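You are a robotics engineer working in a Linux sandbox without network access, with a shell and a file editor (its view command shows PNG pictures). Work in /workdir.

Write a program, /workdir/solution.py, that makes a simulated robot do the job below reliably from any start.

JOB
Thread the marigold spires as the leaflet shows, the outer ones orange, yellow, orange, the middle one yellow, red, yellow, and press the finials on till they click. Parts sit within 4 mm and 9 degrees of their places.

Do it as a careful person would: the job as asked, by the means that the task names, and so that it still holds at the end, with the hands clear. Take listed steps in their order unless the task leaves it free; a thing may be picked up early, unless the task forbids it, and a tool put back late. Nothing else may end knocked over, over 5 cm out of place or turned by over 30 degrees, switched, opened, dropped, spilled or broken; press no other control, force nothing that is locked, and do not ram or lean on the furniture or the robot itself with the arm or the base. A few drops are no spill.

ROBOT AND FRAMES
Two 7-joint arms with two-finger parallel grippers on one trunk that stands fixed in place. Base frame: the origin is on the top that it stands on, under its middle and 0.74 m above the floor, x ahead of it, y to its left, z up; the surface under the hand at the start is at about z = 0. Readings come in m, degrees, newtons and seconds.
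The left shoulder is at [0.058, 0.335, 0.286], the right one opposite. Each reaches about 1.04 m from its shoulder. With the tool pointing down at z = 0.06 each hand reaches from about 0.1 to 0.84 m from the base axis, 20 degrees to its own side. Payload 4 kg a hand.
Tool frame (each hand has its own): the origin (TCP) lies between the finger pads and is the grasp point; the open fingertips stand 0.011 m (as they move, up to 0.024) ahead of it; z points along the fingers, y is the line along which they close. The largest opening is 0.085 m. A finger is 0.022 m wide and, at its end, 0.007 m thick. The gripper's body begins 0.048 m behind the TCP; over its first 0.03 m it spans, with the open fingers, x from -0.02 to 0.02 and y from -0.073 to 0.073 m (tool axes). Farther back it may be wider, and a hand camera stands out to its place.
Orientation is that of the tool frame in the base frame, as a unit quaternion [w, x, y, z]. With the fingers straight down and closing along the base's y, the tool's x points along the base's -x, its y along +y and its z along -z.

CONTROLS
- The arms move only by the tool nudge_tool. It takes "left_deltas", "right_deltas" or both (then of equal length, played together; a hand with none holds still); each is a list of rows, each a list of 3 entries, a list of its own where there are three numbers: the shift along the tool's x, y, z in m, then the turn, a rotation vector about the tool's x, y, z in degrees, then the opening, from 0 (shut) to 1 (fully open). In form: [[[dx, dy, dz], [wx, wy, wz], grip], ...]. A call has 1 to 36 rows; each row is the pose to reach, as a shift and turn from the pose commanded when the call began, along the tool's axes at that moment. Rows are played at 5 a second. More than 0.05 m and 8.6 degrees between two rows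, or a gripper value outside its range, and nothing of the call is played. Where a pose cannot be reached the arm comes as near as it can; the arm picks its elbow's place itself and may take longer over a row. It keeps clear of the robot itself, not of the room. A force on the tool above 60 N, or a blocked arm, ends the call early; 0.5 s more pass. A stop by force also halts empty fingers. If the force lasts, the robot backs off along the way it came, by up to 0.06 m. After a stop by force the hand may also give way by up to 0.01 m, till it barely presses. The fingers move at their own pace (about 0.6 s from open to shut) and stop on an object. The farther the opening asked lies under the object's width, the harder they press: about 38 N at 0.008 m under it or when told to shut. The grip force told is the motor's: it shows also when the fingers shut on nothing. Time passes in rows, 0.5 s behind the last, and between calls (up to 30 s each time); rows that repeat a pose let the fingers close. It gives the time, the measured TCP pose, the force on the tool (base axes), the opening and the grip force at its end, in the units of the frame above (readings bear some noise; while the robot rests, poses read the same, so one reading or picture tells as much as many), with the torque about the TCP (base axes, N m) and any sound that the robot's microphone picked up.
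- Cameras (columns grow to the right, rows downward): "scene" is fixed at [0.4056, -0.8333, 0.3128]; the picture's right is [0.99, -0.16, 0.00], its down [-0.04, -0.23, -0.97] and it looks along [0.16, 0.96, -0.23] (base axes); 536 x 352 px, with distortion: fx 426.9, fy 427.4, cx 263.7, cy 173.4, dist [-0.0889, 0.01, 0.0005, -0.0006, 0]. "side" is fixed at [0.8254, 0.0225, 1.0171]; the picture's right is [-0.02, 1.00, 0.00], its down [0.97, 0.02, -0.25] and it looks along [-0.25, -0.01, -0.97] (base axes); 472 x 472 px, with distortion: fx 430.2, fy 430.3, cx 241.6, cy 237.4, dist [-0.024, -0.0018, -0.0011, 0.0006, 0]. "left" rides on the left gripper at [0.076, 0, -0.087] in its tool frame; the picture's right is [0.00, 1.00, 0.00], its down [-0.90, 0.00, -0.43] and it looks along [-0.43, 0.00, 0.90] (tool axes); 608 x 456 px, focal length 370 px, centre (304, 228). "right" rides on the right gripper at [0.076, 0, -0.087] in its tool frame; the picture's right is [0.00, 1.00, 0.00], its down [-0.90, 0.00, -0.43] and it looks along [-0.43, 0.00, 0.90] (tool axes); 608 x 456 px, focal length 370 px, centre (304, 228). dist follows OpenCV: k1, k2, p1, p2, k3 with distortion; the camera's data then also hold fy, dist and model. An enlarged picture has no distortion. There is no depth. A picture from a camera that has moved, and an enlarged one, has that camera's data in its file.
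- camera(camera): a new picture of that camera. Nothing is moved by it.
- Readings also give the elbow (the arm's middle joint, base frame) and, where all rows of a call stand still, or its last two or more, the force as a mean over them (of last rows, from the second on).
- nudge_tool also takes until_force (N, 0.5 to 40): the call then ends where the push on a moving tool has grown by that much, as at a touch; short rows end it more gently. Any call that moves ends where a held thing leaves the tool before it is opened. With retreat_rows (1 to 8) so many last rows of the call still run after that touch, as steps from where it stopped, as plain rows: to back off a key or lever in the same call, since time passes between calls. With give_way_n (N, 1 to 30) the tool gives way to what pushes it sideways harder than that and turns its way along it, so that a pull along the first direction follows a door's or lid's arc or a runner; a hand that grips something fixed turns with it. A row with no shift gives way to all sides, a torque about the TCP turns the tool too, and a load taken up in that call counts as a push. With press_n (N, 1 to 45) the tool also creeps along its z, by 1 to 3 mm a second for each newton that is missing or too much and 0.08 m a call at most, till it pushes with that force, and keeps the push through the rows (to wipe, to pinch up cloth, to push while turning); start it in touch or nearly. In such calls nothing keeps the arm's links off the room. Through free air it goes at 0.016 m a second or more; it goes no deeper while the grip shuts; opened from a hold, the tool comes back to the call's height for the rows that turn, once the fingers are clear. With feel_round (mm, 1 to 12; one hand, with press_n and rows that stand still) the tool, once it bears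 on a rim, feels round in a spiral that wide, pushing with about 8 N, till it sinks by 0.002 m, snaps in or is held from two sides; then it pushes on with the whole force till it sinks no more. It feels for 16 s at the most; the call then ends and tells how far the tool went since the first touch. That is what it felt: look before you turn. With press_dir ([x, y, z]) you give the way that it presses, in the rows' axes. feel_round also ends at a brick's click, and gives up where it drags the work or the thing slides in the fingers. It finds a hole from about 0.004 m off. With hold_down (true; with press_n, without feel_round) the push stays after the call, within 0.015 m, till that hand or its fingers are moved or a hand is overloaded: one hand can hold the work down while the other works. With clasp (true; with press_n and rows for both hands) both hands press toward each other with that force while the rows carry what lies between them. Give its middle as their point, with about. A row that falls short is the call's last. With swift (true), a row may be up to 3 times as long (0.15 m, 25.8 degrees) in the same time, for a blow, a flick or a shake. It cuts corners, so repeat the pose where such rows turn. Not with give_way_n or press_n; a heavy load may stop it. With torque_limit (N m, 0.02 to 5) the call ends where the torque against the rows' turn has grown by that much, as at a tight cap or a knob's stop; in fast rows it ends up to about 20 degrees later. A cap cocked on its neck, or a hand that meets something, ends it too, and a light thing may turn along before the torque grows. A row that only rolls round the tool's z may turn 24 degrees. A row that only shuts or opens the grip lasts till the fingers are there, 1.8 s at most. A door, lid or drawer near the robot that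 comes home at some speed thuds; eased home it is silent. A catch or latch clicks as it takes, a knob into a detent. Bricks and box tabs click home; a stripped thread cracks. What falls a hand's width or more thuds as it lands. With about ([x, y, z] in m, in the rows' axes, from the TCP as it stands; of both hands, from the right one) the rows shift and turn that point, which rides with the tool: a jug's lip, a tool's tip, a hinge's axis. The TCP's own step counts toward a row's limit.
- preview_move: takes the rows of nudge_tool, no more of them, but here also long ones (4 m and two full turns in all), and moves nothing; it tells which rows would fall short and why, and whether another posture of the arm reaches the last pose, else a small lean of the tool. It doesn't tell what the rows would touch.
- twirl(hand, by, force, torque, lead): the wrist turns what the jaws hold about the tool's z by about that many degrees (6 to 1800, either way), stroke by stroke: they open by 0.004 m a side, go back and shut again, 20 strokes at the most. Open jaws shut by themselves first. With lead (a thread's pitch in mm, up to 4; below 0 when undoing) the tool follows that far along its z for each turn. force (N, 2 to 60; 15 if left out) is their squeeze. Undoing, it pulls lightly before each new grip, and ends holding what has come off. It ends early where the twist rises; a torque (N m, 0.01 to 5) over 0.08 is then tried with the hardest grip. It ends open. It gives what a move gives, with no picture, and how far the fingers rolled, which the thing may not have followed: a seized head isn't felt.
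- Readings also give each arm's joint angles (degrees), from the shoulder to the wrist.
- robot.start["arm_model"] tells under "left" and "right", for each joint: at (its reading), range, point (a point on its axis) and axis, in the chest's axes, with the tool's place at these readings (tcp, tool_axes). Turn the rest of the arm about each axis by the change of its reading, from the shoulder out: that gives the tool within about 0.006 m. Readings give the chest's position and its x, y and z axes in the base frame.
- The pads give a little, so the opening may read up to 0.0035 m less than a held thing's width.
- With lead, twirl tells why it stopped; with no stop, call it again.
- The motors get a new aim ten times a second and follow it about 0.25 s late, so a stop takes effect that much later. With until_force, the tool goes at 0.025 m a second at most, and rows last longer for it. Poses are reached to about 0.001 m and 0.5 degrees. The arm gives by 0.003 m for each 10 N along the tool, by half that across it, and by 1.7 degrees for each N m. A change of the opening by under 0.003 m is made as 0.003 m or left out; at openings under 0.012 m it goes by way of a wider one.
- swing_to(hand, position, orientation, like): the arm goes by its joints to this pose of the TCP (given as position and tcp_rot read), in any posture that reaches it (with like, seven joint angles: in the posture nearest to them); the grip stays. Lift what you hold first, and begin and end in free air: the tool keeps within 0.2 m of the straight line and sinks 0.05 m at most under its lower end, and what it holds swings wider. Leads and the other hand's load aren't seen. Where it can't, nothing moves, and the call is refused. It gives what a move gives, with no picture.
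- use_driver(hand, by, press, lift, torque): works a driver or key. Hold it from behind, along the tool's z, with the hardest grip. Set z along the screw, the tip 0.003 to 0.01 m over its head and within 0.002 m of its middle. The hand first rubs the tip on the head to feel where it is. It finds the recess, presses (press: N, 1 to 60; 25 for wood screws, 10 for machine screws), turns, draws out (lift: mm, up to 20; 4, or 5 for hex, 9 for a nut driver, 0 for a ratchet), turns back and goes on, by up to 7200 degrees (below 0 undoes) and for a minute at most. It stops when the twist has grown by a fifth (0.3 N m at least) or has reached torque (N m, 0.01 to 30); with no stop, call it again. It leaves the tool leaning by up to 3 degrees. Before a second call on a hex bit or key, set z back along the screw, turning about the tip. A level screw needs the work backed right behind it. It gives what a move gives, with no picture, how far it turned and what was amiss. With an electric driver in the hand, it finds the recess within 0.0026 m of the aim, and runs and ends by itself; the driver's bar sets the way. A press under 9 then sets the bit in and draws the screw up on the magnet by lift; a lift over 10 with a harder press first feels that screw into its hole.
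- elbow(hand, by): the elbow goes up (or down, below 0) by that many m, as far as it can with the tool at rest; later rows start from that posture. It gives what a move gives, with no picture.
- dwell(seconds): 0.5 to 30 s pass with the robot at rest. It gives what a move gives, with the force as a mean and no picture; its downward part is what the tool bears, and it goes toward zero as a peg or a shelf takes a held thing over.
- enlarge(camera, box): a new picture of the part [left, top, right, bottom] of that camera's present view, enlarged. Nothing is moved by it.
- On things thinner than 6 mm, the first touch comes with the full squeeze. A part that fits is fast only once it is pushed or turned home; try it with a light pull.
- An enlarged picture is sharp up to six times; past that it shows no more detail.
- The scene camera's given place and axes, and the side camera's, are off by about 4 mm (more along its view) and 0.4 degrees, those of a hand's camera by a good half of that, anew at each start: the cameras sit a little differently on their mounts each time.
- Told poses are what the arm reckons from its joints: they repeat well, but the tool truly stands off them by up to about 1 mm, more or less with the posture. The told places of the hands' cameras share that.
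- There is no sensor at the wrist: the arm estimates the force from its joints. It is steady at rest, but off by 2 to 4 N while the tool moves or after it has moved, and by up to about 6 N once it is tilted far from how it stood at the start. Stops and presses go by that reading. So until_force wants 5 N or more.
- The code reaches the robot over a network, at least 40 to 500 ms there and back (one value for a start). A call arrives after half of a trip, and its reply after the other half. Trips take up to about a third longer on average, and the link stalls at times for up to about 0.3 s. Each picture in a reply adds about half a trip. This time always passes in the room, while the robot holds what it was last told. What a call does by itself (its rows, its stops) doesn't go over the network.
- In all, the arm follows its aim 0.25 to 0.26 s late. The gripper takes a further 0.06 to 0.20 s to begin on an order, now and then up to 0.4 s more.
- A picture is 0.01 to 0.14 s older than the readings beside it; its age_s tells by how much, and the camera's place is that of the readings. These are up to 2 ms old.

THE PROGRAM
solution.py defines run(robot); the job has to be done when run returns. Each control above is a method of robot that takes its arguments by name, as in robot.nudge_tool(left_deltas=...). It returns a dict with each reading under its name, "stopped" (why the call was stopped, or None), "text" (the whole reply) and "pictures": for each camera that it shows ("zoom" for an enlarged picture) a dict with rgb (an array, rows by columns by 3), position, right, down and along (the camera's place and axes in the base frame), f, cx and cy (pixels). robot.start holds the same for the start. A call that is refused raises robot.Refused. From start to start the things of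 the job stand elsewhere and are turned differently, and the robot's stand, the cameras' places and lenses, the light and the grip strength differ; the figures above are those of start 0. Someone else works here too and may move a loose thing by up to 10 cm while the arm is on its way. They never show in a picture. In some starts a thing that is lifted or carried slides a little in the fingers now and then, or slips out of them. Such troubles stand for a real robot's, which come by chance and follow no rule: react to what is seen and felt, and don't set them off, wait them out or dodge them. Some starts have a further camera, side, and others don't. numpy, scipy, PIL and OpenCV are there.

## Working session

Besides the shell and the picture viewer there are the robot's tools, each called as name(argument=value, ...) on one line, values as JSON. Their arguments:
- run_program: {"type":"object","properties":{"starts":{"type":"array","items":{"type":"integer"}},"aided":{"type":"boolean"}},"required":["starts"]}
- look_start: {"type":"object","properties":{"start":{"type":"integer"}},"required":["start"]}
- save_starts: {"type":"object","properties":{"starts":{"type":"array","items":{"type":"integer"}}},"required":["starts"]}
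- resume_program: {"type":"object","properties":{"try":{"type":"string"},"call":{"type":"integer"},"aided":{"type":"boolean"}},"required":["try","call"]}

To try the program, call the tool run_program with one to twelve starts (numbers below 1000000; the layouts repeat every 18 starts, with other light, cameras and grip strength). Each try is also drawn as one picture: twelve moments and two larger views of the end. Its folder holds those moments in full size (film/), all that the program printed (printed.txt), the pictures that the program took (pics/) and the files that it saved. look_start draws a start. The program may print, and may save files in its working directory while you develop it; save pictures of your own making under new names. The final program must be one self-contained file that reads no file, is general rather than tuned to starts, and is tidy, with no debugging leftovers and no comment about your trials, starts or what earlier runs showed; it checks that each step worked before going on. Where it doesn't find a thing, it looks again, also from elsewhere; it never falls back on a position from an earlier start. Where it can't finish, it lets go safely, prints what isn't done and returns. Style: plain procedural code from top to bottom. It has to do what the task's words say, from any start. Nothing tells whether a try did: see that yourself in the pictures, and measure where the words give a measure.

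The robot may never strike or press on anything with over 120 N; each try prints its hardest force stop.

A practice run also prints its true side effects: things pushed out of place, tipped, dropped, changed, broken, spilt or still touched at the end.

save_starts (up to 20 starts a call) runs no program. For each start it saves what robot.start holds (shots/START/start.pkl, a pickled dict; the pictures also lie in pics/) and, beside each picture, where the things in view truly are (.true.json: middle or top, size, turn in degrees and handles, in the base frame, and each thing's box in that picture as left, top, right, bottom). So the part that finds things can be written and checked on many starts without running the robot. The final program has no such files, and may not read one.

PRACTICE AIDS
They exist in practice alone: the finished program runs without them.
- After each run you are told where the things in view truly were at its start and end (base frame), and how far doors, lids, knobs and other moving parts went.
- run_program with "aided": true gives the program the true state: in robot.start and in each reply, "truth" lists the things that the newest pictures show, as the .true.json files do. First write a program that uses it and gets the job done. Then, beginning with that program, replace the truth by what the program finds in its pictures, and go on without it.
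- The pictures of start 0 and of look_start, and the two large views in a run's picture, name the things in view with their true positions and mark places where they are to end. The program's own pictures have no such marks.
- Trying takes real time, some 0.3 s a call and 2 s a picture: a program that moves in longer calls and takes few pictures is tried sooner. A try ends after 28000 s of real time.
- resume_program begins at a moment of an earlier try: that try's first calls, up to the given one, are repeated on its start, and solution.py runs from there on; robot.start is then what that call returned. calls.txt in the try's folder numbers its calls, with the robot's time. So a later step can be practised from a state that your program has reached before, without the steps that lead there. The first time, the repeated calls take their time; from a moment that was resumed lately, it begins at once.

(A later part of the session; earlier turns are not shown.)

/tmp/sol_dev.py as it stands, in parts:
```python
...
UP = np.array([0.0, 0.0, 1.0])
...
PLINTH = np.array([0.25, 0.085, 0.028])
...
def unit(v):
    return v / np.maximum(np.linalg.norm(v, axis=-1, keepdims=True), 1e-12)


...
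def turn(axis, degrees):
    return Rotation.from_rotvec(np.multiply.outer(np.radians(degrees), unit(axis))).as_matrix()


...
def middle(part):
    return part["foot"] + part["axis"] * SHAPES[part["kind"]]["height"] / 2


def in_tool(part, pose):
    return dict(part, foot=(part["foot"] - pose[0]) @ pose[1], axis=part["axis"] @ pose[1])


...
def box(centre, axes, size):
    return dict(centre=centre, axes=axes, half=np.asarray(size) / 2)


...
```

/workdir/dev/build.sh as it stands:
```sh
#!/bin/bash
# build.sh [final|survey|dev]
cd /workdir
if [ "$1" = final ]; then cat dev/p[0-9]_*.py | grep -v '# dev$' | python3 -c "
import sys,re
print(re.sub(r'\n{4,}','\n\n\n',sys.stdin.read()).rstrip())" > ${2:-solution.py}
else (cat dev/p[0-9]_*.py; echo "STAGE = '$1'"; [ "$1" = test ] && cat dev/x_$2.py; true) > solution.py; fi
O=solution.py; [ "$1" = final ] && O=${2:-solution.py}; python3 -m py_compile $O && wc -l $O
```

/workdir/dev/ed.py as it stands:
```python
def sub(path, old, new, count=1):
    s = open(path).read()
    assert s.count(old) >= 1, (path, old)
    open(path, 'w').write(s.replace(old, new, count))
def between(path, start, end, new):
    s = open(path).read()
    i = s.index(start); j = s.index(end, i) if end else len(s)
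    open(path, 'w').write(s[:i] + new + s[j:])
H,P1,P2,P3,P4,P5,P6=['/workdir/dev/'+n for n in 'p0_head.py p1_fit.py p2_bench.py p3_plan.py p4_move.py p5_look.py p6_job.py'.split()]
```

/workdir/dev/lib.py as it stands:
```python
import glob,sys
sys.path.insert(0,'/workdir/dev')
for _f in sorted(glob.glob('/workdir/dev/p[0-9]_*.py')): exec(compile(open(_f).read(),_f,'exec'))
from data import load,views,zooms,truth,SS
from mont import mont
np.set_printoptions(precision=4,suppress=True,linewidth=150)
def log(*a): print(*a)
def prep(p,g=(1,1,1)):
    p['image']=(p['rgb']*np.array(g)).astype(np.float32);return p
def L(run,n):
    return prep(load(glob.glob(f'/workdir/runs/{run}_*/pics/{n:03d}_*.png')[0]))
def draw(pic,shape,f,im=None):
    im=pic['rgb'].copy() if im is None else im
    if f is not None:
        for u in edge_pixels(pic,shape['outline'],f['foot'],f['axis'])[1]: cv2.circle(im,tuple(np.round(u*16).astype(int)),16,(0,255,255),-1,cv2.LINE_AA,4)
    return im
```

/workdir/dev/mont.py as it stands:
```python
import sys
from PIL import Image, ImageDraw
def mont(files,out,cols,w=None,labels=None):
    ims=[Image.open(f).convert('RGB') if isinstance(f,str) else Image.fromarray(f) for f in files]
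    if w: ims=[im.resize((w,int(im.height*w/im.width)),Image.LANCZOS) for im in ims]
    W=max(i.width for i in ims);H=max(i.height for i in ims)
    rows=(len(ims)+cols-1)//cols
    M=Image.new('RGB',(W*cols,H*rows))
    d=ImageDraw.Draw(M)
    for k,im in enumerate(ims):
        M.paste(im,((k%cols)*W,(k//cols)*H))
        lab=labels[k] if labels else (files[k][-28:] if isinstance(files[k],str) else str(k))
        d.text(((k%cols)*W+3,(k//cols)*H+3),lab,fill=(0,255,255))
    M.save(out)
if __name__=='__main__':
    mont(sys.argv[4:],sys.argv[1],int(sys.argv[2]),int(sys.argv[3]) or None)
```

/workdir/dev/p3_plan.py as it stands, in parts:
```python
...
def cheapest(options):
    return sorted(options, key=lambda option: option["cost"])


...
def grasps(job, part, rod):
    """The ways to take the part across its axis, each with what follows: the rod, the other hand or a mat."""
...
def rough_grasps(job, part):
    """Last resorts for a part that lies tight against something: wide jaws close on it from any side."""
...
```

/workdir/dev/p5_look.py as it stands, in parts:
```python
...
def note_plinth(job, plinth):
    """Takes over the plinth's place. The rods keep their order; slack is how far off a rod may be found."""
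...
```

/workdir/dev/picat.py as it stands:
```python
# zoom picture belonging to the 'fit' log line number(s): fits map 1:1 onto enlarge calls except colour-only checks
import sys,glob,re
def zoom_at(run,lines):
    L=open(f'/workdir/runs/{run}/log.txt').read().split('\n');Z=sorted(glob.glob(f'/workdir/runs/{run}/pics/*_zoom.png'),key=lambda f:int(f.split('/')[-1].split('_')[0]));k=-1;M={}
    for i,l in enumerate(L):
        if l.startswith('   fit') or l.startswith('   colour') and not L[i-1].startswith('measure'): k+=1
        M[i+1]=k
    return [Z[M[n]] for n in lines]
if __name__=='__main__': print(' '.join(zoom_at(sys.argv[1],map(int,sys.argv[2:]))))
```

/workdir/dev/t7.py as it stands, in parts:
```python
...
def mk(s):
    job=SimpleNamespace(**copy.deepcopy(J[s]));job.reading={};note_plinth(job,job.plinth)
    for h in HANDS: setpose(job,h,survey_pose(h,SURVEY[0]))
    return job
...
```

```bash
cd /workdir; for s in 44 49 37 40; do echo "#### $s"; grep -n -E "^===|^survey|no way|LOST|preview|^grasp" runs/035_start$s/log.txt | sed -E "s/\('(yellow|orange|red|leaf)', \[[^]]*\], [-0-9.]*\),? ?//g" | cut -c1-175; done
```

```text
#### 44
24:survey [('finial', [0.642, -0.403], 0.71), ('finial', [0.652, -0.353], 0.66), ('finial', [0.705, -0.133], 0.68)]
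70:grasp right slant 48 then rod cost 1.5133 z [0.0043, 0.6259, -0.7799] x [0.0054, 0.7798, 0.626]
80:no way right [0.4279, -0.0472, 0.0864]
83:LOST
104:survey [('finial', [0.65, -0.353], 0.76), ('finial', [0.432, -0.29], 0.7), ('finial', [0.707, -0.135], 0.65)]
113:grasp right slant 72 then rod cost 8.45 z [-0.2099, -0.134, -0.9685] x [-0.8162, -0.5213, 0.249]
123:no way right [0.5742, 0.0316, 0.0859]
128:LOST
150:survey [('finial', [0.662, -0.383], 0.74), ('finial', [0.435, -0.293], 0.69), ('finial', [0.71, -0.133], 0.67)]
159:grasp right slant 48 then rod cost 2.1691 z [-0.1422, 0.6086, -0.7807] x [-0.1776, 0.7602, 0.625]
175:=== TRIAL 2 gap 24 local [-0.0801, -0.0666, 0.0] spot [0.5625, -0.0783, 0.0] rise 0.03
194:survey [('finial', [0.432, -0.293], 0.7), ('finial', [0.707, -0.133], 0.64), ('finial', [0.55, -0.083], 0.81)]
195:===  finial rod [0.5146, 0.0951, 0.15] from [0.55, -0.0825, 0.008]
204:grasp right slant 1020 then mat cost 45.516 z [-0.3368, 0.0594, -0.9397] x [0.9254, -0.1632, -0.342]
218:===  finial rod [0.5146, 0.0951, 0.15] from [0.6019, -0.3752, 0.008]
226:grasp right slant 48 then rod cost 2.4192 z [0.3547, 0.5116, -0.7826] x [0.4459, 0.6432, 0.6225]
233:=== GOT IT
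248:grasp right slant 48 then rod cost 0.9992 z [0.3192, 0.539, -0.7795] x [0.3971, 0.6707, 0.6264]
265:=== TRIAL 3 gap 27 local [0.0287, 0.0694, 0.0] spot [0.4381, 0.049, 0.0] rise 0.03
284:survey [('finial', [0.432, -0.29], 0.7), ('finial', [0.705, -0.133], 0.65), ('finial', [0.43, 0.052], 0.71)]
285:===  finial rod [0.5146, 0.0951, 0.15] from [0.43, 0.0525, 0.008]
296:grasp right slant 96 then mat cost 21.5314 z [-0.0155, -0.1606, -0.9869] x [0.0947, 0.9823, -0.1613]
306:no way right [0.6535, -0.3457, 0.0767]
307:LOST
327:survey [('finial', [0.567, -0.455], 0.71), ('finial', [0.432, -0.293], 0.7), ('finial', [0.71, -0.133], 0.65)]
328:===  finial rod [0.5168, 0.0923, 0.15] from [0.5675, -0.455, 0.008]
337:grasp right slant 48 then rod cost 4.9396 z [-0.56, -0.2788, -0.7802] x [-0.6984, -0.3477, 0.6255]
344:LOST
367:survey [('finial', [0.575, -0.445], 0.74), ('finial', [0.432, -0.293], 0.7), ('finial', [0.707, -0.133], 0.68)]
368:===  finial rod [0.5146, 0.0951, 0.15] from [0.575, -0.445, 0.008]
377:grasp right slant 72 then rod cost 6.3465 z [-0.1994, -0.1575, -0.9672] x [-0.759, -0.5994, 0.2541]
384:=== GOT IT
#### 49
24:survey [('finial', [0.385, -0.203], 0.75), ('finial', [0.405, -0.09], 0.76), ('finial', [0.5, -0.055], 0.72)]
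71:grasp left slant 60 then rod cost 6.4212 z [-0.4412, -0.0149, -0.8973] x [-0.8968, -0.0303, 0.4414]
86:=== TRIAL 0 gap 25 local [-0.0752, 0.0677, 0.0] spot [0.4696, 0.019, 0.0] rise 0.03
105:survey [('finial', [0.387, -0.205], 0.78), ('finial', [0.5, -0.055], 0.71), ('finial', [0.472, 0.025], 0.73)]
106:===  finial rod [0.5246, 0.1848, 0.15] from [0.4725, 0.025, 0.008]
117:grasp left slant 1020 then mat cost 44.8958 z [0.342, 0.0, -0.9397] x [-0.9397, 0.0, -0.342]
131:===  finial rod [0.5246, 0.1848, 0.15] from [0.4322, -0.1019, 0.008]
141:grasp left slant 48 then rod cost 2.1578 z [0.6204, 0.0584, -0.7821] x [0.7787, 0.0733, 0.6231]
148:=== GOT IT
166:grasp left slant 48 then rod cost 1.4409 z [0.5383, 0.3121, -0.7828] x [0.6772, 0.3927, 0.6222]
183:=== TRIAL 1 gap 26 local [0.0232, -0.0688, 0.0] spot [0.5995, 0.1305, 0.0] rise 0.03
202:survey [('finial', [0.387, -0.205], 0.78), ('finial', [0.502, -0.058], 0.67), ('finial', [0.585, 0.125], 0.8)]
203:===  finial rod [0.5248, 0.1823, 0.15] from [0.585, 0.125, 0.008]
214:grasp left slant 1020 then mat cost 45.6866 z [-0.3368, -0.0594, -0.9397] x [0.9254, 0.1632, -0.342]
231:===  finial rod [0.5248, 0.1823, 0.15] from [0.4319, -0.1019, 0.008]
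241:grasp left slant 48 then rod cost 2.5 z [0.6214, 0.0064, -0.7835] x [0.7834, 0.0081, 0.6214]
248:=== GOT IT
268:grasp left slant 48 then rod cost 1.4357 z [0.5313, 0.3239, -0.7829] x [0.6684, 0.4075, 0.6222]
285:=== TRIAL 2 gap 28 local [0.0074, -0.0705, 0.0] spot [0.603, 0.1125, 0.0] rise 0.02
304:survey [('finial', [0.387, -0.205], 0.77), ('finial', [0.502, -0.058], 0.69), ('finial', [0.602, 0.107], 0.7)]
305:===  finial rod [0.5248, 0.1823, 0.15] from [0.6025, 0.1075, 0.008]
314:grasp left slant 1020 then mat cost 43.7553 z [-0.342, 0.0, -0.9397] x [0.9397, -0.0, -0.342]
331:===  finial rod [0.5248, 0.1823, 0.15] from [0.3183, -0.0957, 0.008]
339:grasp left slant 48 then rod cost 2.8133 z [-0.5295, -0.3227, -0.7846] x [-0.67, -0.4083, 0.6201]
346:=== GOT IT
362:grasp left slant 48 then rod cost 2.2438 z [-0.5427, -0.307, -0.7818] x [-0.6805, -0.3849, 0.6235]
381:=== TRIAL 3 gap 27 local [0.0938, -0.0695, 0.0] spot [0.593, 0.1984, 0.0] rise 0.03
400:survey [('finial', [0.387, -0.205], 0.77), ('finial', [0.5, -0.055], 0.71), ('finial', [0.605, 0.197], 0.71)]
401:===  finial rod [0.5246, 0.1848, 0.15] from [0.605, 0.1975, 0.008]
411:grasp left slant -84 then mat cost 23.0406 z [-0.26, 0.0208, -0.9654] x [0.0558, -0.9978, -0.0366]
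426:===  finial rod [0.5246, 0.1848, 0.15] from [0.431, -0.1015, 0.008]
436:grasp left slant 48 then rod cost 2.5798 z [0.5456, 0.3088, -0.7791] x [0.678, 0.3838, 0.6269]
443:=== GOT IT
#### 37
24:survey [('finial', [0.61, -0.488], 0.78), ('finial', [0.642, -0.42], 0.71), ('finial', [0.61, -0.348], 0.74)]
70:grasp right slant -96 then mat cost 20.6893 z [-0.287, 0.1485, -0.9463] x [0.8406, -0.4347, -0.3232]
86:=== TRIAL 0 gap 26 local [-0.052, -0.0686, 0.0] spot [0.488, -0.164, 0.0] rise 0.02
105:survey [('finial', [0.642, -0.418], 0.75), ('finial', [0.607, -0.345], 0.79), ('finial', [0.5, -0.165], 0.69)]
106:===  finial rod [0.4719, -0.015, 0.15] from [0.6425, -0.4175, 0.008]
115:grasp right slant 72 then rod cost 5.6904 z [-0.0711, -0.2455, -0.9668] x [-0.2691, -0.9286, 0.2556]
122:=== GOT IT
135:grasp right slant 60 then rod cost 2.6923 z [0.0012, -0.4533, -0.8914] x [0.0024, -0.8914, 0.4533]
151:=== TRIAL 1 gap 24 local [0.1491, -0.0065, 0.0] spot [0.5, 0.043, 0.0] rise 0.03
170:survey [('finial', [0.61, -0.348], 0.78), ('finial', [0.5, -0.165], 0.67), ('finial', [0.512, 0.05], 0.67), ]
171:===  finial rod [0.4693, -0.0221, 0.15] from [0.5125, 0.05, 0.008]
182:grasp right slant -60 then mat cost 24.358 z [-0.4122, 0.1785, -0.8934] x [0.8199, -0.3551, -0.4492]
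197:===  finial rod [0.4693, -0.0221, 0.15] from [0.5632, -0.399, 0.008]
209:grasp right slant 48 then rod cost 3.0461 z [0.3198, 0.5341, -0.7826] x [0.402, 0.6714, 0.6225]
216:=== GOT IT
231:grasp right slant 48 then rod cost 2.1049 z [0.2961, 0.5529, -0.7788] x [0.3677, 0.6866, 0.6272]
249:=== TRIAL 2 gap 26 local [0.1508, 0.0079, 0.0] spot [0.4844, 0.0424, 0.0] rise 0.03
268:survey [('finial', [0.61, -0.345], 0.78), ('finial', [0.5, -0.165], 0.68), ('finial', [0.49, 0.047], 0.63)]
269:===  finial rod [0.4719, -0.015, 0.15] from [0.49, 0.0475, 0.008]
278:grasp right slant 1020 then mat cost 43.784 z [-0.117, -0.3214, -0.9397] x [0.3214, 0.883, -0.342]
295:===  finial rod [0.4719, -0.015, 0.15] from [0.4829, -0.3937, 0.008]
310:grasp left slant 48 then rod cost 3.3299 z [0.5304, -0.3286, -0.7815] x [0.6643, -0.4116, 0.6239]
317:=== GOT IT
336:grasp left slant 48 then rod cost 3.1319 z [0.5363, -0.3278, -0.7778] x [0.6637, -0.4056, 0.6285]
353:=== TRIAL 3 gap 26 local [0.0115, -0.0686, 0.0] spot [0.5112, -0.1076, 0.0] rise 0.03
372:survey [('finial', [0.607, -0.345], 0.78), ('finial', [0.5, -0.165], 0.67), ('finial', [0.522, -0.108], 0.68)]
373:===  finial rod [0.4719, -0.015, 0.15] from [0.5225, -0.1075, 0.008]
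387:grasp left slant -72 then mat cost 24.5377 z [-0.2039, -0.2079, -0.9567] x [0.2792, 0.9242, -0.2604]
403:===  finial rod [0.4719, -0.015, 0.15] from [0.4015, -0.3645, 0.008]
414:no way left [0.3639, -0.3474, 0.074]
419:grasp left slant 48 then rod cost 5.6404 z [0.4903, -0.405, -0.7717] x [0.7129, -0.323, 0.6225]
426:=== GOT IT
#### 40
24:survey [('finial', [0.325, -0.228], 0.75), ('finial', [0.505, -0.16], 0.69), ('finial', [0.355, -0.145], 0.71)]
71:grasp left slant 60 then rod cost 4.8579 z [0.3433, -0.2959, -0.8914] x [0.6752, -0.582, 0.4532]
88:=== TRIAL 0 gap 27 local [-0.0172, -0.0696, 0.0] spot [0.529, 0.0593, 0.0] rise 0.03
107:survey [('finial', [0.505, -0.158], 0.7), ('finial', [0.352, -0.145], 0.71), ('finial', [0.532, 0.06], 0.62)]
108:===  finial rod [0.599, 0.1654, 0.15] from [0.5325, 0.06, 0.008]
121:grasp left slant -84 then mat cost 23.6907 z [-0.115, 0.2378, -0.9645] x [0.9672, 0.2481, -0.0542]
136:===  finial rod [0.599, 0.1654, 0.15] from [0.4331, -0.0869, 0.008]
146:grasp left slant 48 then rod cost 2.2525 z [-0.3144, -0.5451, -0.7772] x [-0.3883, -0.6732, 0.6293]
153:=== GOT IT
170:grasp left slant 48 then rod cost 1.0973 z [-0.3065, -0.5403, -0.7837] x [-0.3867, -0.6816, 0.6212]
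185:=== TRIAL 1 gap 24 local [0.0483, 0.0667, 0.0] spot [0.54, 0.2135, 0.0] rise 0.03
204:survey [('finial', [0.505, -0.158], 0.71), ('finial', [0.352, -0.143], 0.69), ('finial', [0.55, 0.202], 0.7)]
205:===  finial rod [0.5975, 0.1652, 0.15] from [0.55, 0.2025, 0.008]
215:grasp left slant 1020 then mat cost 46.3921 z [0.171, -0.2962, -0.9397] x [-0.4698, 0.8138, -0.342]
230:===  finial rod [0.5975, 0.1652, 0.15] from [0.4337, -0.0863, 0.008]
240:grasp left slant 60 then rod cost 2.6524 z [0.3909, 0.2179, -0.8943] x [0.7812, 0.4353, 0.4475]
247:=== GOT IT
266:grasp left slant 60 then rod cost 2.4038 z [0.3917, 0.2228, -0.8927] x [0.7759, 0.4415, 0.4506]
282:=== TRIAL 2 gap 26 local [0.0003, 0.0682, 0.0] spot [0.4924, 0.1931, 0.0] rise 0.03
301:survey [('finial', [0.505, -0.158], 0.7), ('finial', [0.352, -0.143], 0.71), ('finial', [0.495, 0.195], 0.67)]
302:===  finial rod [0.599, 0.1654, 0.15] from [0.495, 0.195, 0.008]
313:grasp left slant 970 then mat cost 49.0456 z [0.171, -0.4698, -0.866] x [0.2962, -0.8138, 0.5]
328:===  finial rod [0.599, 0.1654, 0.15] from [0.4333, -0.0869, 0.008]
338:grasp left slant 48 then rod cost 1.9528 z [-0.3583, -0.5244, -0.7724] x [-0.4358, -0.6377, 0.6351]
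345:=== GOT IT
363:grasp left slant 48 then rod cost 1.1313 z [-0.3377, -0.5334, -0.7755] x [-0.4148, -0.6553, 0.6313]
378:=== TRIAL 3 gap 22 local [0.1472, 0.0083, 0.0] spot [0.6535, 0.1964, 0.0] rise 0.03
397:survey [('finial', [0.505, -0.158], 0.7), ('finial', [0.352, -0.143], 0.71), ('finial', [0.637, 0.195], -0.85)]
398:===  finial rod [0.599, 0.1654, 0.15] from [0.6375, 0.195, 0.008]
423:survey [('finial', [0.505, -0.158], 0.71), ('finial', [0.352, -0.143], 0.69), ('finial', [0.637, 0.195], -0.81)]
424:===  finial rod [0.5999, 0.1631, 0.15] from [0.6375, 0.195, 0.008]
449:survey [('finial', [0.505, -0.158], 0.71), ('finial', [0.352, -0.143], 0.71), ('finial', [0.64, 0.192], -0.81)]
450:===  finial rod [0.599, 0.1654, 0.15] from [0.64, 0.1925, 0.008]
475:survey [('finial', [0.505, -0.158], 0.69), ('finial', [0.352, -0.143], 0.71), ('finial', [0.64, 0.192], -0.84)]
476:===  finial rod [0.599, 0.1654, 0.15] from [0.64, 0.1925, 0.008]
502:survey [('finial', [0.505, -0.158], 0.7), ('finial', [0.352, -0.143], 0.7), ('finial', [0.64, 0.192], -0.8)]
503:===  finial rod [0.5999, 0.1631, 0.15] from [0.64, 0.1925, 0.008]
528:survey [('finial', [0.505, -0.158], 0.71), ('finial', [0.352, -0.143], 0.71), ('finial', [0.64, 0.192], -0.81)]
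529:===  finial rod [0.599, 0.1654, 0.15] from [0.3525, -0.1425, 0.008]
539:grasp left slant 60 then rod cost 2.9411 z [0.0785, -0.4389, -0.8951] x [0.1576, -0.8811, 0.4458]
546:=== GOT IT
```

```bash
cd /workdir; sed -n '398,406p;424,432p' runs/035_start40/log.txt | cut -c1-230;  python3 dev/mont.py dev/m1.png 2 600 $(python3 dev/picat.py 035_start40 403 429)
```

```text
===  finial rod [0.599, 0.1654, 0.15] from [0.6375, 0.195, 0.008]
swing left [0.6375, 0.195, 0.22] err [-0.2, -0.5, -0.2] dq [59, 35, 29, -23, -4, -13, -60] off [-1, 0, 0, 0, 0, 0, 1] dt=8.4  t=774
move left 3 [0.6375, 0.195, 0.149] err [0.1, 0.6, 0.1] 0.3 F [0.0, -0.1, 1.8] 0.0359 0.0 [13, 46, 0, 67, 0, 67, -43] eo=0.00  t=778
   fit [0.6443, 0.1764, 0.0116] [-0.2791, 0.9594, 0.0414] petals 0.00 agree 0.85 painted 0.87
measure finial [0.6384, 0.1966, 0.0125] tilt 87.6 az 106 truth (2.6, [0.4, 0.6, 2.5], 87)
move left 2 [0.6376, 0.1956, 0.22] err [0.0, 0.0, 1.1] 0.2 F [0.7, 1.0, -0.3] 0.0359 0.1 [13, 42, 0, 60, 0, 78, -43] eo=0.00  t=782
swing left [0.4, 0.46, 0.4] err [-0.1, 0.2, 0.0] dq [-33, -36, 0, 23, 0, 13, 63] off [0, 0, 2, 0, 0, 0, 1] dt=4.2  t=786
move left 7 [0.38, 0.205, 0.39] err [-0.8, -0.3, -1.4] 0.4 F [0.5, -0.3, -0.4] 0.085 0.0 [3, 1, -19, 91, 0, 83, 4] eo=0.00  t=788
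move right 7 [0.38, -0.205, 0.39] err [-0.6, 0.6, -0.5] 0.3 F [0.7, -0.7, -2.0] 0.0846 0.0 [-96, -38, -65, 89, -36, 101, 1] eo=0.28  t=788
===  finial rod [0.5999, 0.1631, 0.15] from [0.6375, 0.195, 0.008]
swing left [0.6375, 0.195, 0.22] err [-0.1, -0.2, -0.2] dq [50, 35, 18, -23, -2, -13, -77] off [0, 0, 1, 0, -1, 0, 1] dt=9.4  t=814
move left 3 [0.6375, 0.195, 0.149] err [0.2, 0.0, -0.1] 0.1 F [-0.1, -0.2, 1.5] 0.0355 0.1 [13, 46, 1, 67, -1, 67, -57] eo=0.00  t=818
   fit [0.6442, 0.1762, 0.0114] [-0.2807, 0.9592, 0.0344] petals 0.00 agree 0.83 painted 0.85
measure finial [0.6383, 0.1964, 0.0122] tilt 88.0 az 106 truth (2.2, [0.3, 0.4, 2.2], 87)
move left 2 [0.6377, 0.195, 0.22] err [-0.1, 0.5, 1.1] 0.1 F [-0.6, -0.2, -0.4] 0.0355 0.1 [14, 42, 1, 60, -1, 78, -57] eo=0.00  t=822
swing left [0.4, 0.46, 0.4] err [-0.2, -0.2, 0.4] dq [-34, -36, -1, 23, 1, 13, 78] off [-1, 0, 0, 0, 0, 0, 1] dt=5.0  t=827
move left 7 [0.36, 0.22, 0.39] err [-0.8, 0.1, -1.9] 0.5 F [0.0, -0.1, 0.3] 0.085 0.2 [0, -2, -21, 94, 1, 84, -21] eo=0.01  t=829
move right 7 [0.36, -0.22, 0.39] err [-1.3, 0.2, 0.4] 0.3 F [2.6, 0.0, -2.0] 0.0846 0.0 [-86, -29, -65, 93, -28, 94, 19] eo=0.22  t=829
```

View /workdir/dev/m1.png

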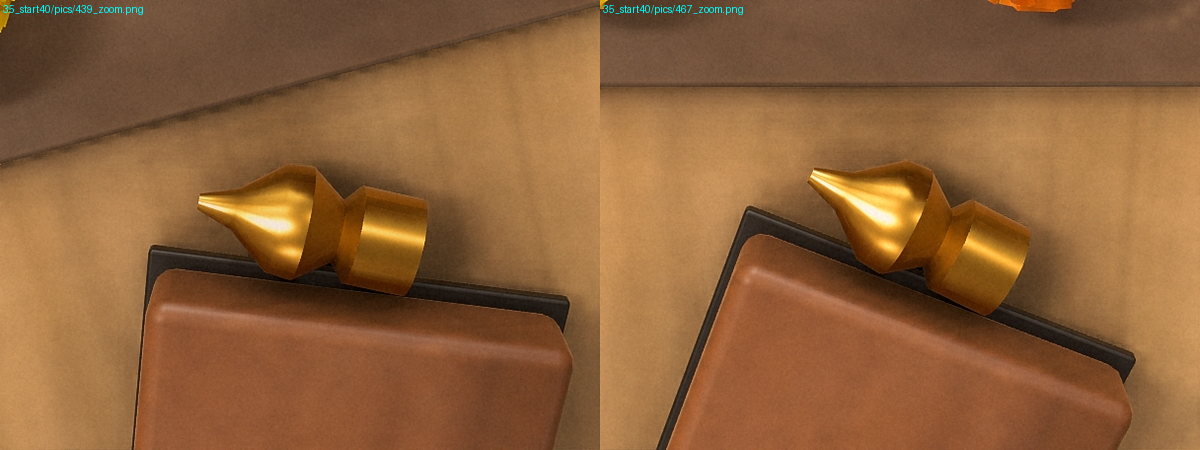

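```bash
cd /workdir; grep -n "^mat\|^plinth\|^leaflet" runs/035_start40/log.txt | tail -8; cat > dev/t35.py <<'EOF'
from t7 import *
for keep in (True,False):
  for pl in ([.5208,.132],[.518,.132],[.5215,.1305]):
    job=mk(4);job.hand='left';note_plinth(job,box(np.array([*pl,.014]),turn(UP,23),PLINTH))
    if job.rods[0]['tip'][0]>job.rods[2]['tip'][0]: job.rods.reverse()
    for r,ps in zip(job.rods,(5,5,4)): r['parts']=['leaf','orange','yellow','orange','finial'][:ps]
    part=dict(kind='finial',foot=np.array([0.6443, 0.1764, 0.0116]),axis=unit(np.array([-0.2791, 0.9594, 0.0414])),measured=True);job.parts=[part]+job.parts*keep
    G=cheapest(grasps(job,part,job.rods[2])+rough_grasps(job,part));print(keep,pl,len(G))
    for g in G[:3]:
        h=in_tool(part,g['pose']);print('  ',round(g['cost'],1),g['hand'],g['slant'],'bite',round(g['bite']*1000,1),'mid',middle(h)*1000,'axis',h['axis'],'z',g['pose'][1][:,2])
EOF
cd dev; python3 t35.py
```

```text
498:plinth 0.79 [0.5211, 0.1312, 0.0] 22
499:leaflet 2.74/0.88 [0.4612, 0.2613, 0.0] 54
500:mat 1.02 [0.3392, -0.1071, 0.0] 46
501:mat 0.92 [0.755, 0.2803, 0.0] 46
524:plinth 0.83 [0.5202, 0.1335, 0.0] 22
525:leaflet 2.57/1.06 [0.4573, 0.2596, 0.0] 54
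526:mat 1.00 [0.3392, -0.1071, 0.0] 46
527:mat 0.87 [0.755, 0.2803, 0.0] 46
True [0.5208, 0.132] 0
True [0.518, 0.132] 0
True [0.5215, 0.1305] 0
False [0.5208, 0.132] 0
False [0.518, 0.132] 0
False [0.5215, 0.1305] 0
```

```bash
cd /workdir; mkdir -p dev/old7; cp dev/p[0-9]_*.py dev/old7/; dev/build.sh final; python3 -m pyflakes solution.py 2>&1 | head; awk 'length>120{print FILENAME": "FNR": "length}' solution.py; grep -n -i -E "dev|log\(|truth|STAGE|open\(|trial|start [0-9]|debug|TODO" solution.py; python3 - <<'EOF'
import ast,re,collections
src=open('/workdir/solution.py').read();t=ast.parse(src)
names=collections.Counter(n.id for n in ast.walk(t) if isinstance(n,ast.Name) and isinstance(n.ctx,ast.Load))
for n in t.body:
    if isinstance(n,(ast.FunctionDef,ast.ClassDef)) and not names[n.name]: print('unused def',n.name)
    if isinstance(n,ast.Assign):
        for m in ast.walk(n.targets[0]):
            if isinstance(m,ast.Name) and not names[m.id]: print('unused const',m.id)
for f in ast.walk(t):
    if isinstance(f,ast.FunctionDef):
        loads={n.id for n in ast.walk(f) if isinstance(n,ast.Name) and isinstance(n.ctx,ast.Load)}
        stores={n.id for n in ast.walk(f) if isinstance(n,ast.Name) and isinstance(n.ctx,ast.Store)}|{a.arg for a in f.args.args}
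        u=stores-loads-{'_'}
        if u: print(f.name,u)
print(len([n for n in t.body if isinstance(n,ast.FunctionDef)]),'functions')
EOF
grep -n "^ *#\|  # " solution.py
```

```text
1592 solution.py
python3.13: No module named pyflakes
744:    stages = [stage for pose in poses for stage in (pose, backed_off(pose), lifted(job, part, pose))]
745:    costs = awkwardness(job, hand, stages, grip["open"], part).reshape(-1, 3).max(axis=1)
918:    """Moves the arm by its joints to this posture, a wide swing in stages. False if the robot wouldn't."""
920:    stages = np.linspace(start, joints, 2 + int(np.abs(joints - start)[:6].max() / 60))[1:]
921:    for like, place, rotation in zip(stages, *arm_at(hand, stages)[:2]):
1009:def developed(job, hand, pic):
1028:    return developed(job, hand, reply["pictures"]["zoom"])
1054:    pics = [developed(job, hand, pic) for hand in HANDS for pic in shots[hand]]
unused def sight_lines
unused def run
130 functions
19:# The leaflet's steps, rod by rod.
26:# The kit. An outline lists (radius, height) along the edges that show in a picture: of a finial its side,
27:# of the others the rings of the hub's top, whose petals cover the ring girth. The pads take a part at the
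28:# height grip_at, with the fingertips up to bite beyond it. slants are the angles between the fingers and the
29:# part's axis with which it can go onto a rod. rests gives the height of its middle for each tilt in which it
30:# may be laid down, the handiest first.
56:# The robot.
63:# The left hand's places (x, y, z, lean) for the survey; the right hand mirrors them. The first is its rest.
74:# ---------------------------------------------------------------- geometry
146:# ---------------------------------------------------------------- fitting shapes to pictures
327:        tilt_free /= 4  # seen squarely, a ring hardly shows its tilt
402:# ---------------------------------------------------------------- reading the bench from several pictures
538:    # Brass and yellow silk pass for each other; silk that fills a marigold's width comes first.
543:            # The plinth's shade can pass for brass, so a spot there is tried last.
548:# ---------------------------------------------------------------- room for the hand, reach of the arm
685:# ---------------------------------------------------------------- choosing grasps and ways
868:# ---------------------------------------------------------------- moving and looking
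1039:# ---------------------------------------------------------------- finding things
1094:        # Brass behind the tip can hide its end; the shaft then has to stand just where it was noted.
1256:# ---------------------------------------------------------------- the job
1550:            survey(job)  # it may only be that the plinth was moved
```

```bash
cd /workdir; python3 - <<'EOF'
import sys; sys.path.insert(0,'dev')
from ed import *
between(P1,'def sight_lines','def pixel_size','')
EOF
dev/build.sh final; cp solution.py dev/final_a.py; md5sum solution.py; sed -n 1465,1590p solution.py
```

```text
1586 solution.py
af955500891b3736308b3656222dd2f7  solution.py
    seen = measure(job, hand, seated, True)
    return seen is not None and np.linalg.norm(middle(seen) - middle(seated)) < 0.012


def put_on(job, rod):
    """Puts the held part on the rod and checks it there. If that fails, the part may still be held."""
    hand, kind = job.hand, job.held["kind"]
    for _ in range(5):
        last, job.heard = line_up(job, rod), ""
        if last is not None and lower(job, rod, last):
            if kind == "finial" and still_holding(job):
                press(job, 42)
            job.held = None
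        if job.plinth_moved or not still_holding(job):
            break
    if still_holding(job) or np.linalg.norm(pose_of(job, hand)[0] - rod["tip"]) > 0.055:
        return False
    set_fingers(job, hand, SHAPES[kind]["open"])
    if not sits_on(job, rod, kind):
        return False
    for _ in range(2):
        if kind == "finial" and not clicked(job):
            press_with_palm(job, rod)
    rod.update(parts=rod["parts"] + [kind], clicked=kind == "finial" and clicked(job), failed=[])
    return True


def troubles_near(job, part):
    """For each earlier failure at this spot the orientation of the grasp; None if it never came to one."""
    return [tried for place, tried in job.troubles if np.linalg.norm((place - middle(part))[:2]) < 0.02]


def promise(job, part):
    return part["score"] - sum(2 if tried is None else 0.3 for tried in troubles_near(job, part))


def thread(job, kind, rod):
    """Gets one part of that kind onto the rod, looking again whenever something isn't as expected."""
    for _ in range(16):
        parts = [part for part in job.parts if part["kind"] == kind]
        if parts:
            part = max(parts, key=lambda part: promise(job, part))
            part["failed"] = [tried for tried in troubles_near(job, part) if tried is not None]
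            grasp = inspect(job, part) and approach(job, part, rod)
            then = grasp and pick_up(job, part, grasp["pose"]) and grasp["then"]
            if (then == "rod" or then == "hand" and hand_over(job)) and put_on(job, rod):
                return
            if then != "mat":
                job.troubles.append((middle(part), part.get("tried")))
            if lay_down(job, rod) and not job.plinth_moved:
                continue
            if still_holding(job):
                raise Stuck(f"no place to lay down a part ({kind})")
        survey(job)
    raise Stuck(f"no part ({kind}) could be got onto its rod")


def take_off(job, rod):
    """Takes the top part off a rod, if it is still there, and lays it on a mat."""
    parts, rod["parts"] = rod["parts"], rod["parts"][:-1]
    part = dict(kind=parts[-1], foot=rod["tip"] * [1, 1, 0] + stack_top(rod) * UP, axis=UP)
    if inspect(job, part, known=True):
        grasp = approach(job, part, rod)
        if not (grasp and pick_up(job, part, grasp["pose"])):
            rod["parts"] = parts
        elif not lay_down(job, rod) and still_holding(job):
            raise Stuck(f"no place to lay down a part ({part['kind']})")


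def put_right(job, rod):
    """Checks a threaded spire. If a part is out of place, strips it down to there and threads it anew."""
    wanted = rod["parts"]
    for attempt in range(8):
        shown = look_over(job, rod)
        if shown is not None:
            rod["parts"] = shown
            if shown == wanted[:len(shown)]:
                break
        if attempt == 0:
            survey(job)  # it may only be that the plinth was moved
        else:
            take_off(job, rod)
    else:
        raise Stuck("a spire could not be put right")
    if rod["parts"] != wanted:
        survey(job)
    for kind in wanted[len(rod["parts"]):]:
        thread(job, kind, rod)


def run(robot):
    job = SimpleNamespace(
        robot=robot, reading=robot.start, heard="", hand=None, held=None, grip=dict.fromkeys(HANDS, 1.0),
        gains={}, camera_error={}, surveys=0, troubles=[], plinth=None, leaflet=None, mats=[], parts=[],
        rods=[dict(tip=None, parts=[], clicked=False, failed=[]) for _ in range(3)], plinth_moved=False)
    job.lenses = {hand: lens_in_tool(job, hand) for hand in HANDS}
    try:
        for hand in HANDS:
            rest(job, hand)
        while job.leaflet is None:
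            if job.surveys == 3:
                raise Stuck("the plinth or the leaflet was not found")
            survey(job)
        for hand in HANDS:
            get_ready(job, hand)
        for layer in LAYERS:
            for kind, rod in zip(layer, job.rods):
                if kind == "finial":
                    put_right(job, rod)
                thread(job, kind, rod)
    except (Stuck, robot.Refused) as reason:
        print("Stopped:", reason)
    if job.hand is not None:
        if not lay_down(job, job.rods[1]) and still_holding(job):
            here = pose_of(job, job.hand)
            sink_to(job, shifted(here, (0.03 - here[0][2]) * UP))
            let_go(job)
        rest(job, job.hand)
    for number, rod in enumerate(job.rods):
        missing = [layer[number] for layer in LAYERS[len(rod["parts"]):]]
        if missing or not rod["clicked"]:
            print(f"Not done on rod {number + 1}:", ", ".join(missing) or "no click was heard from the finial")
```

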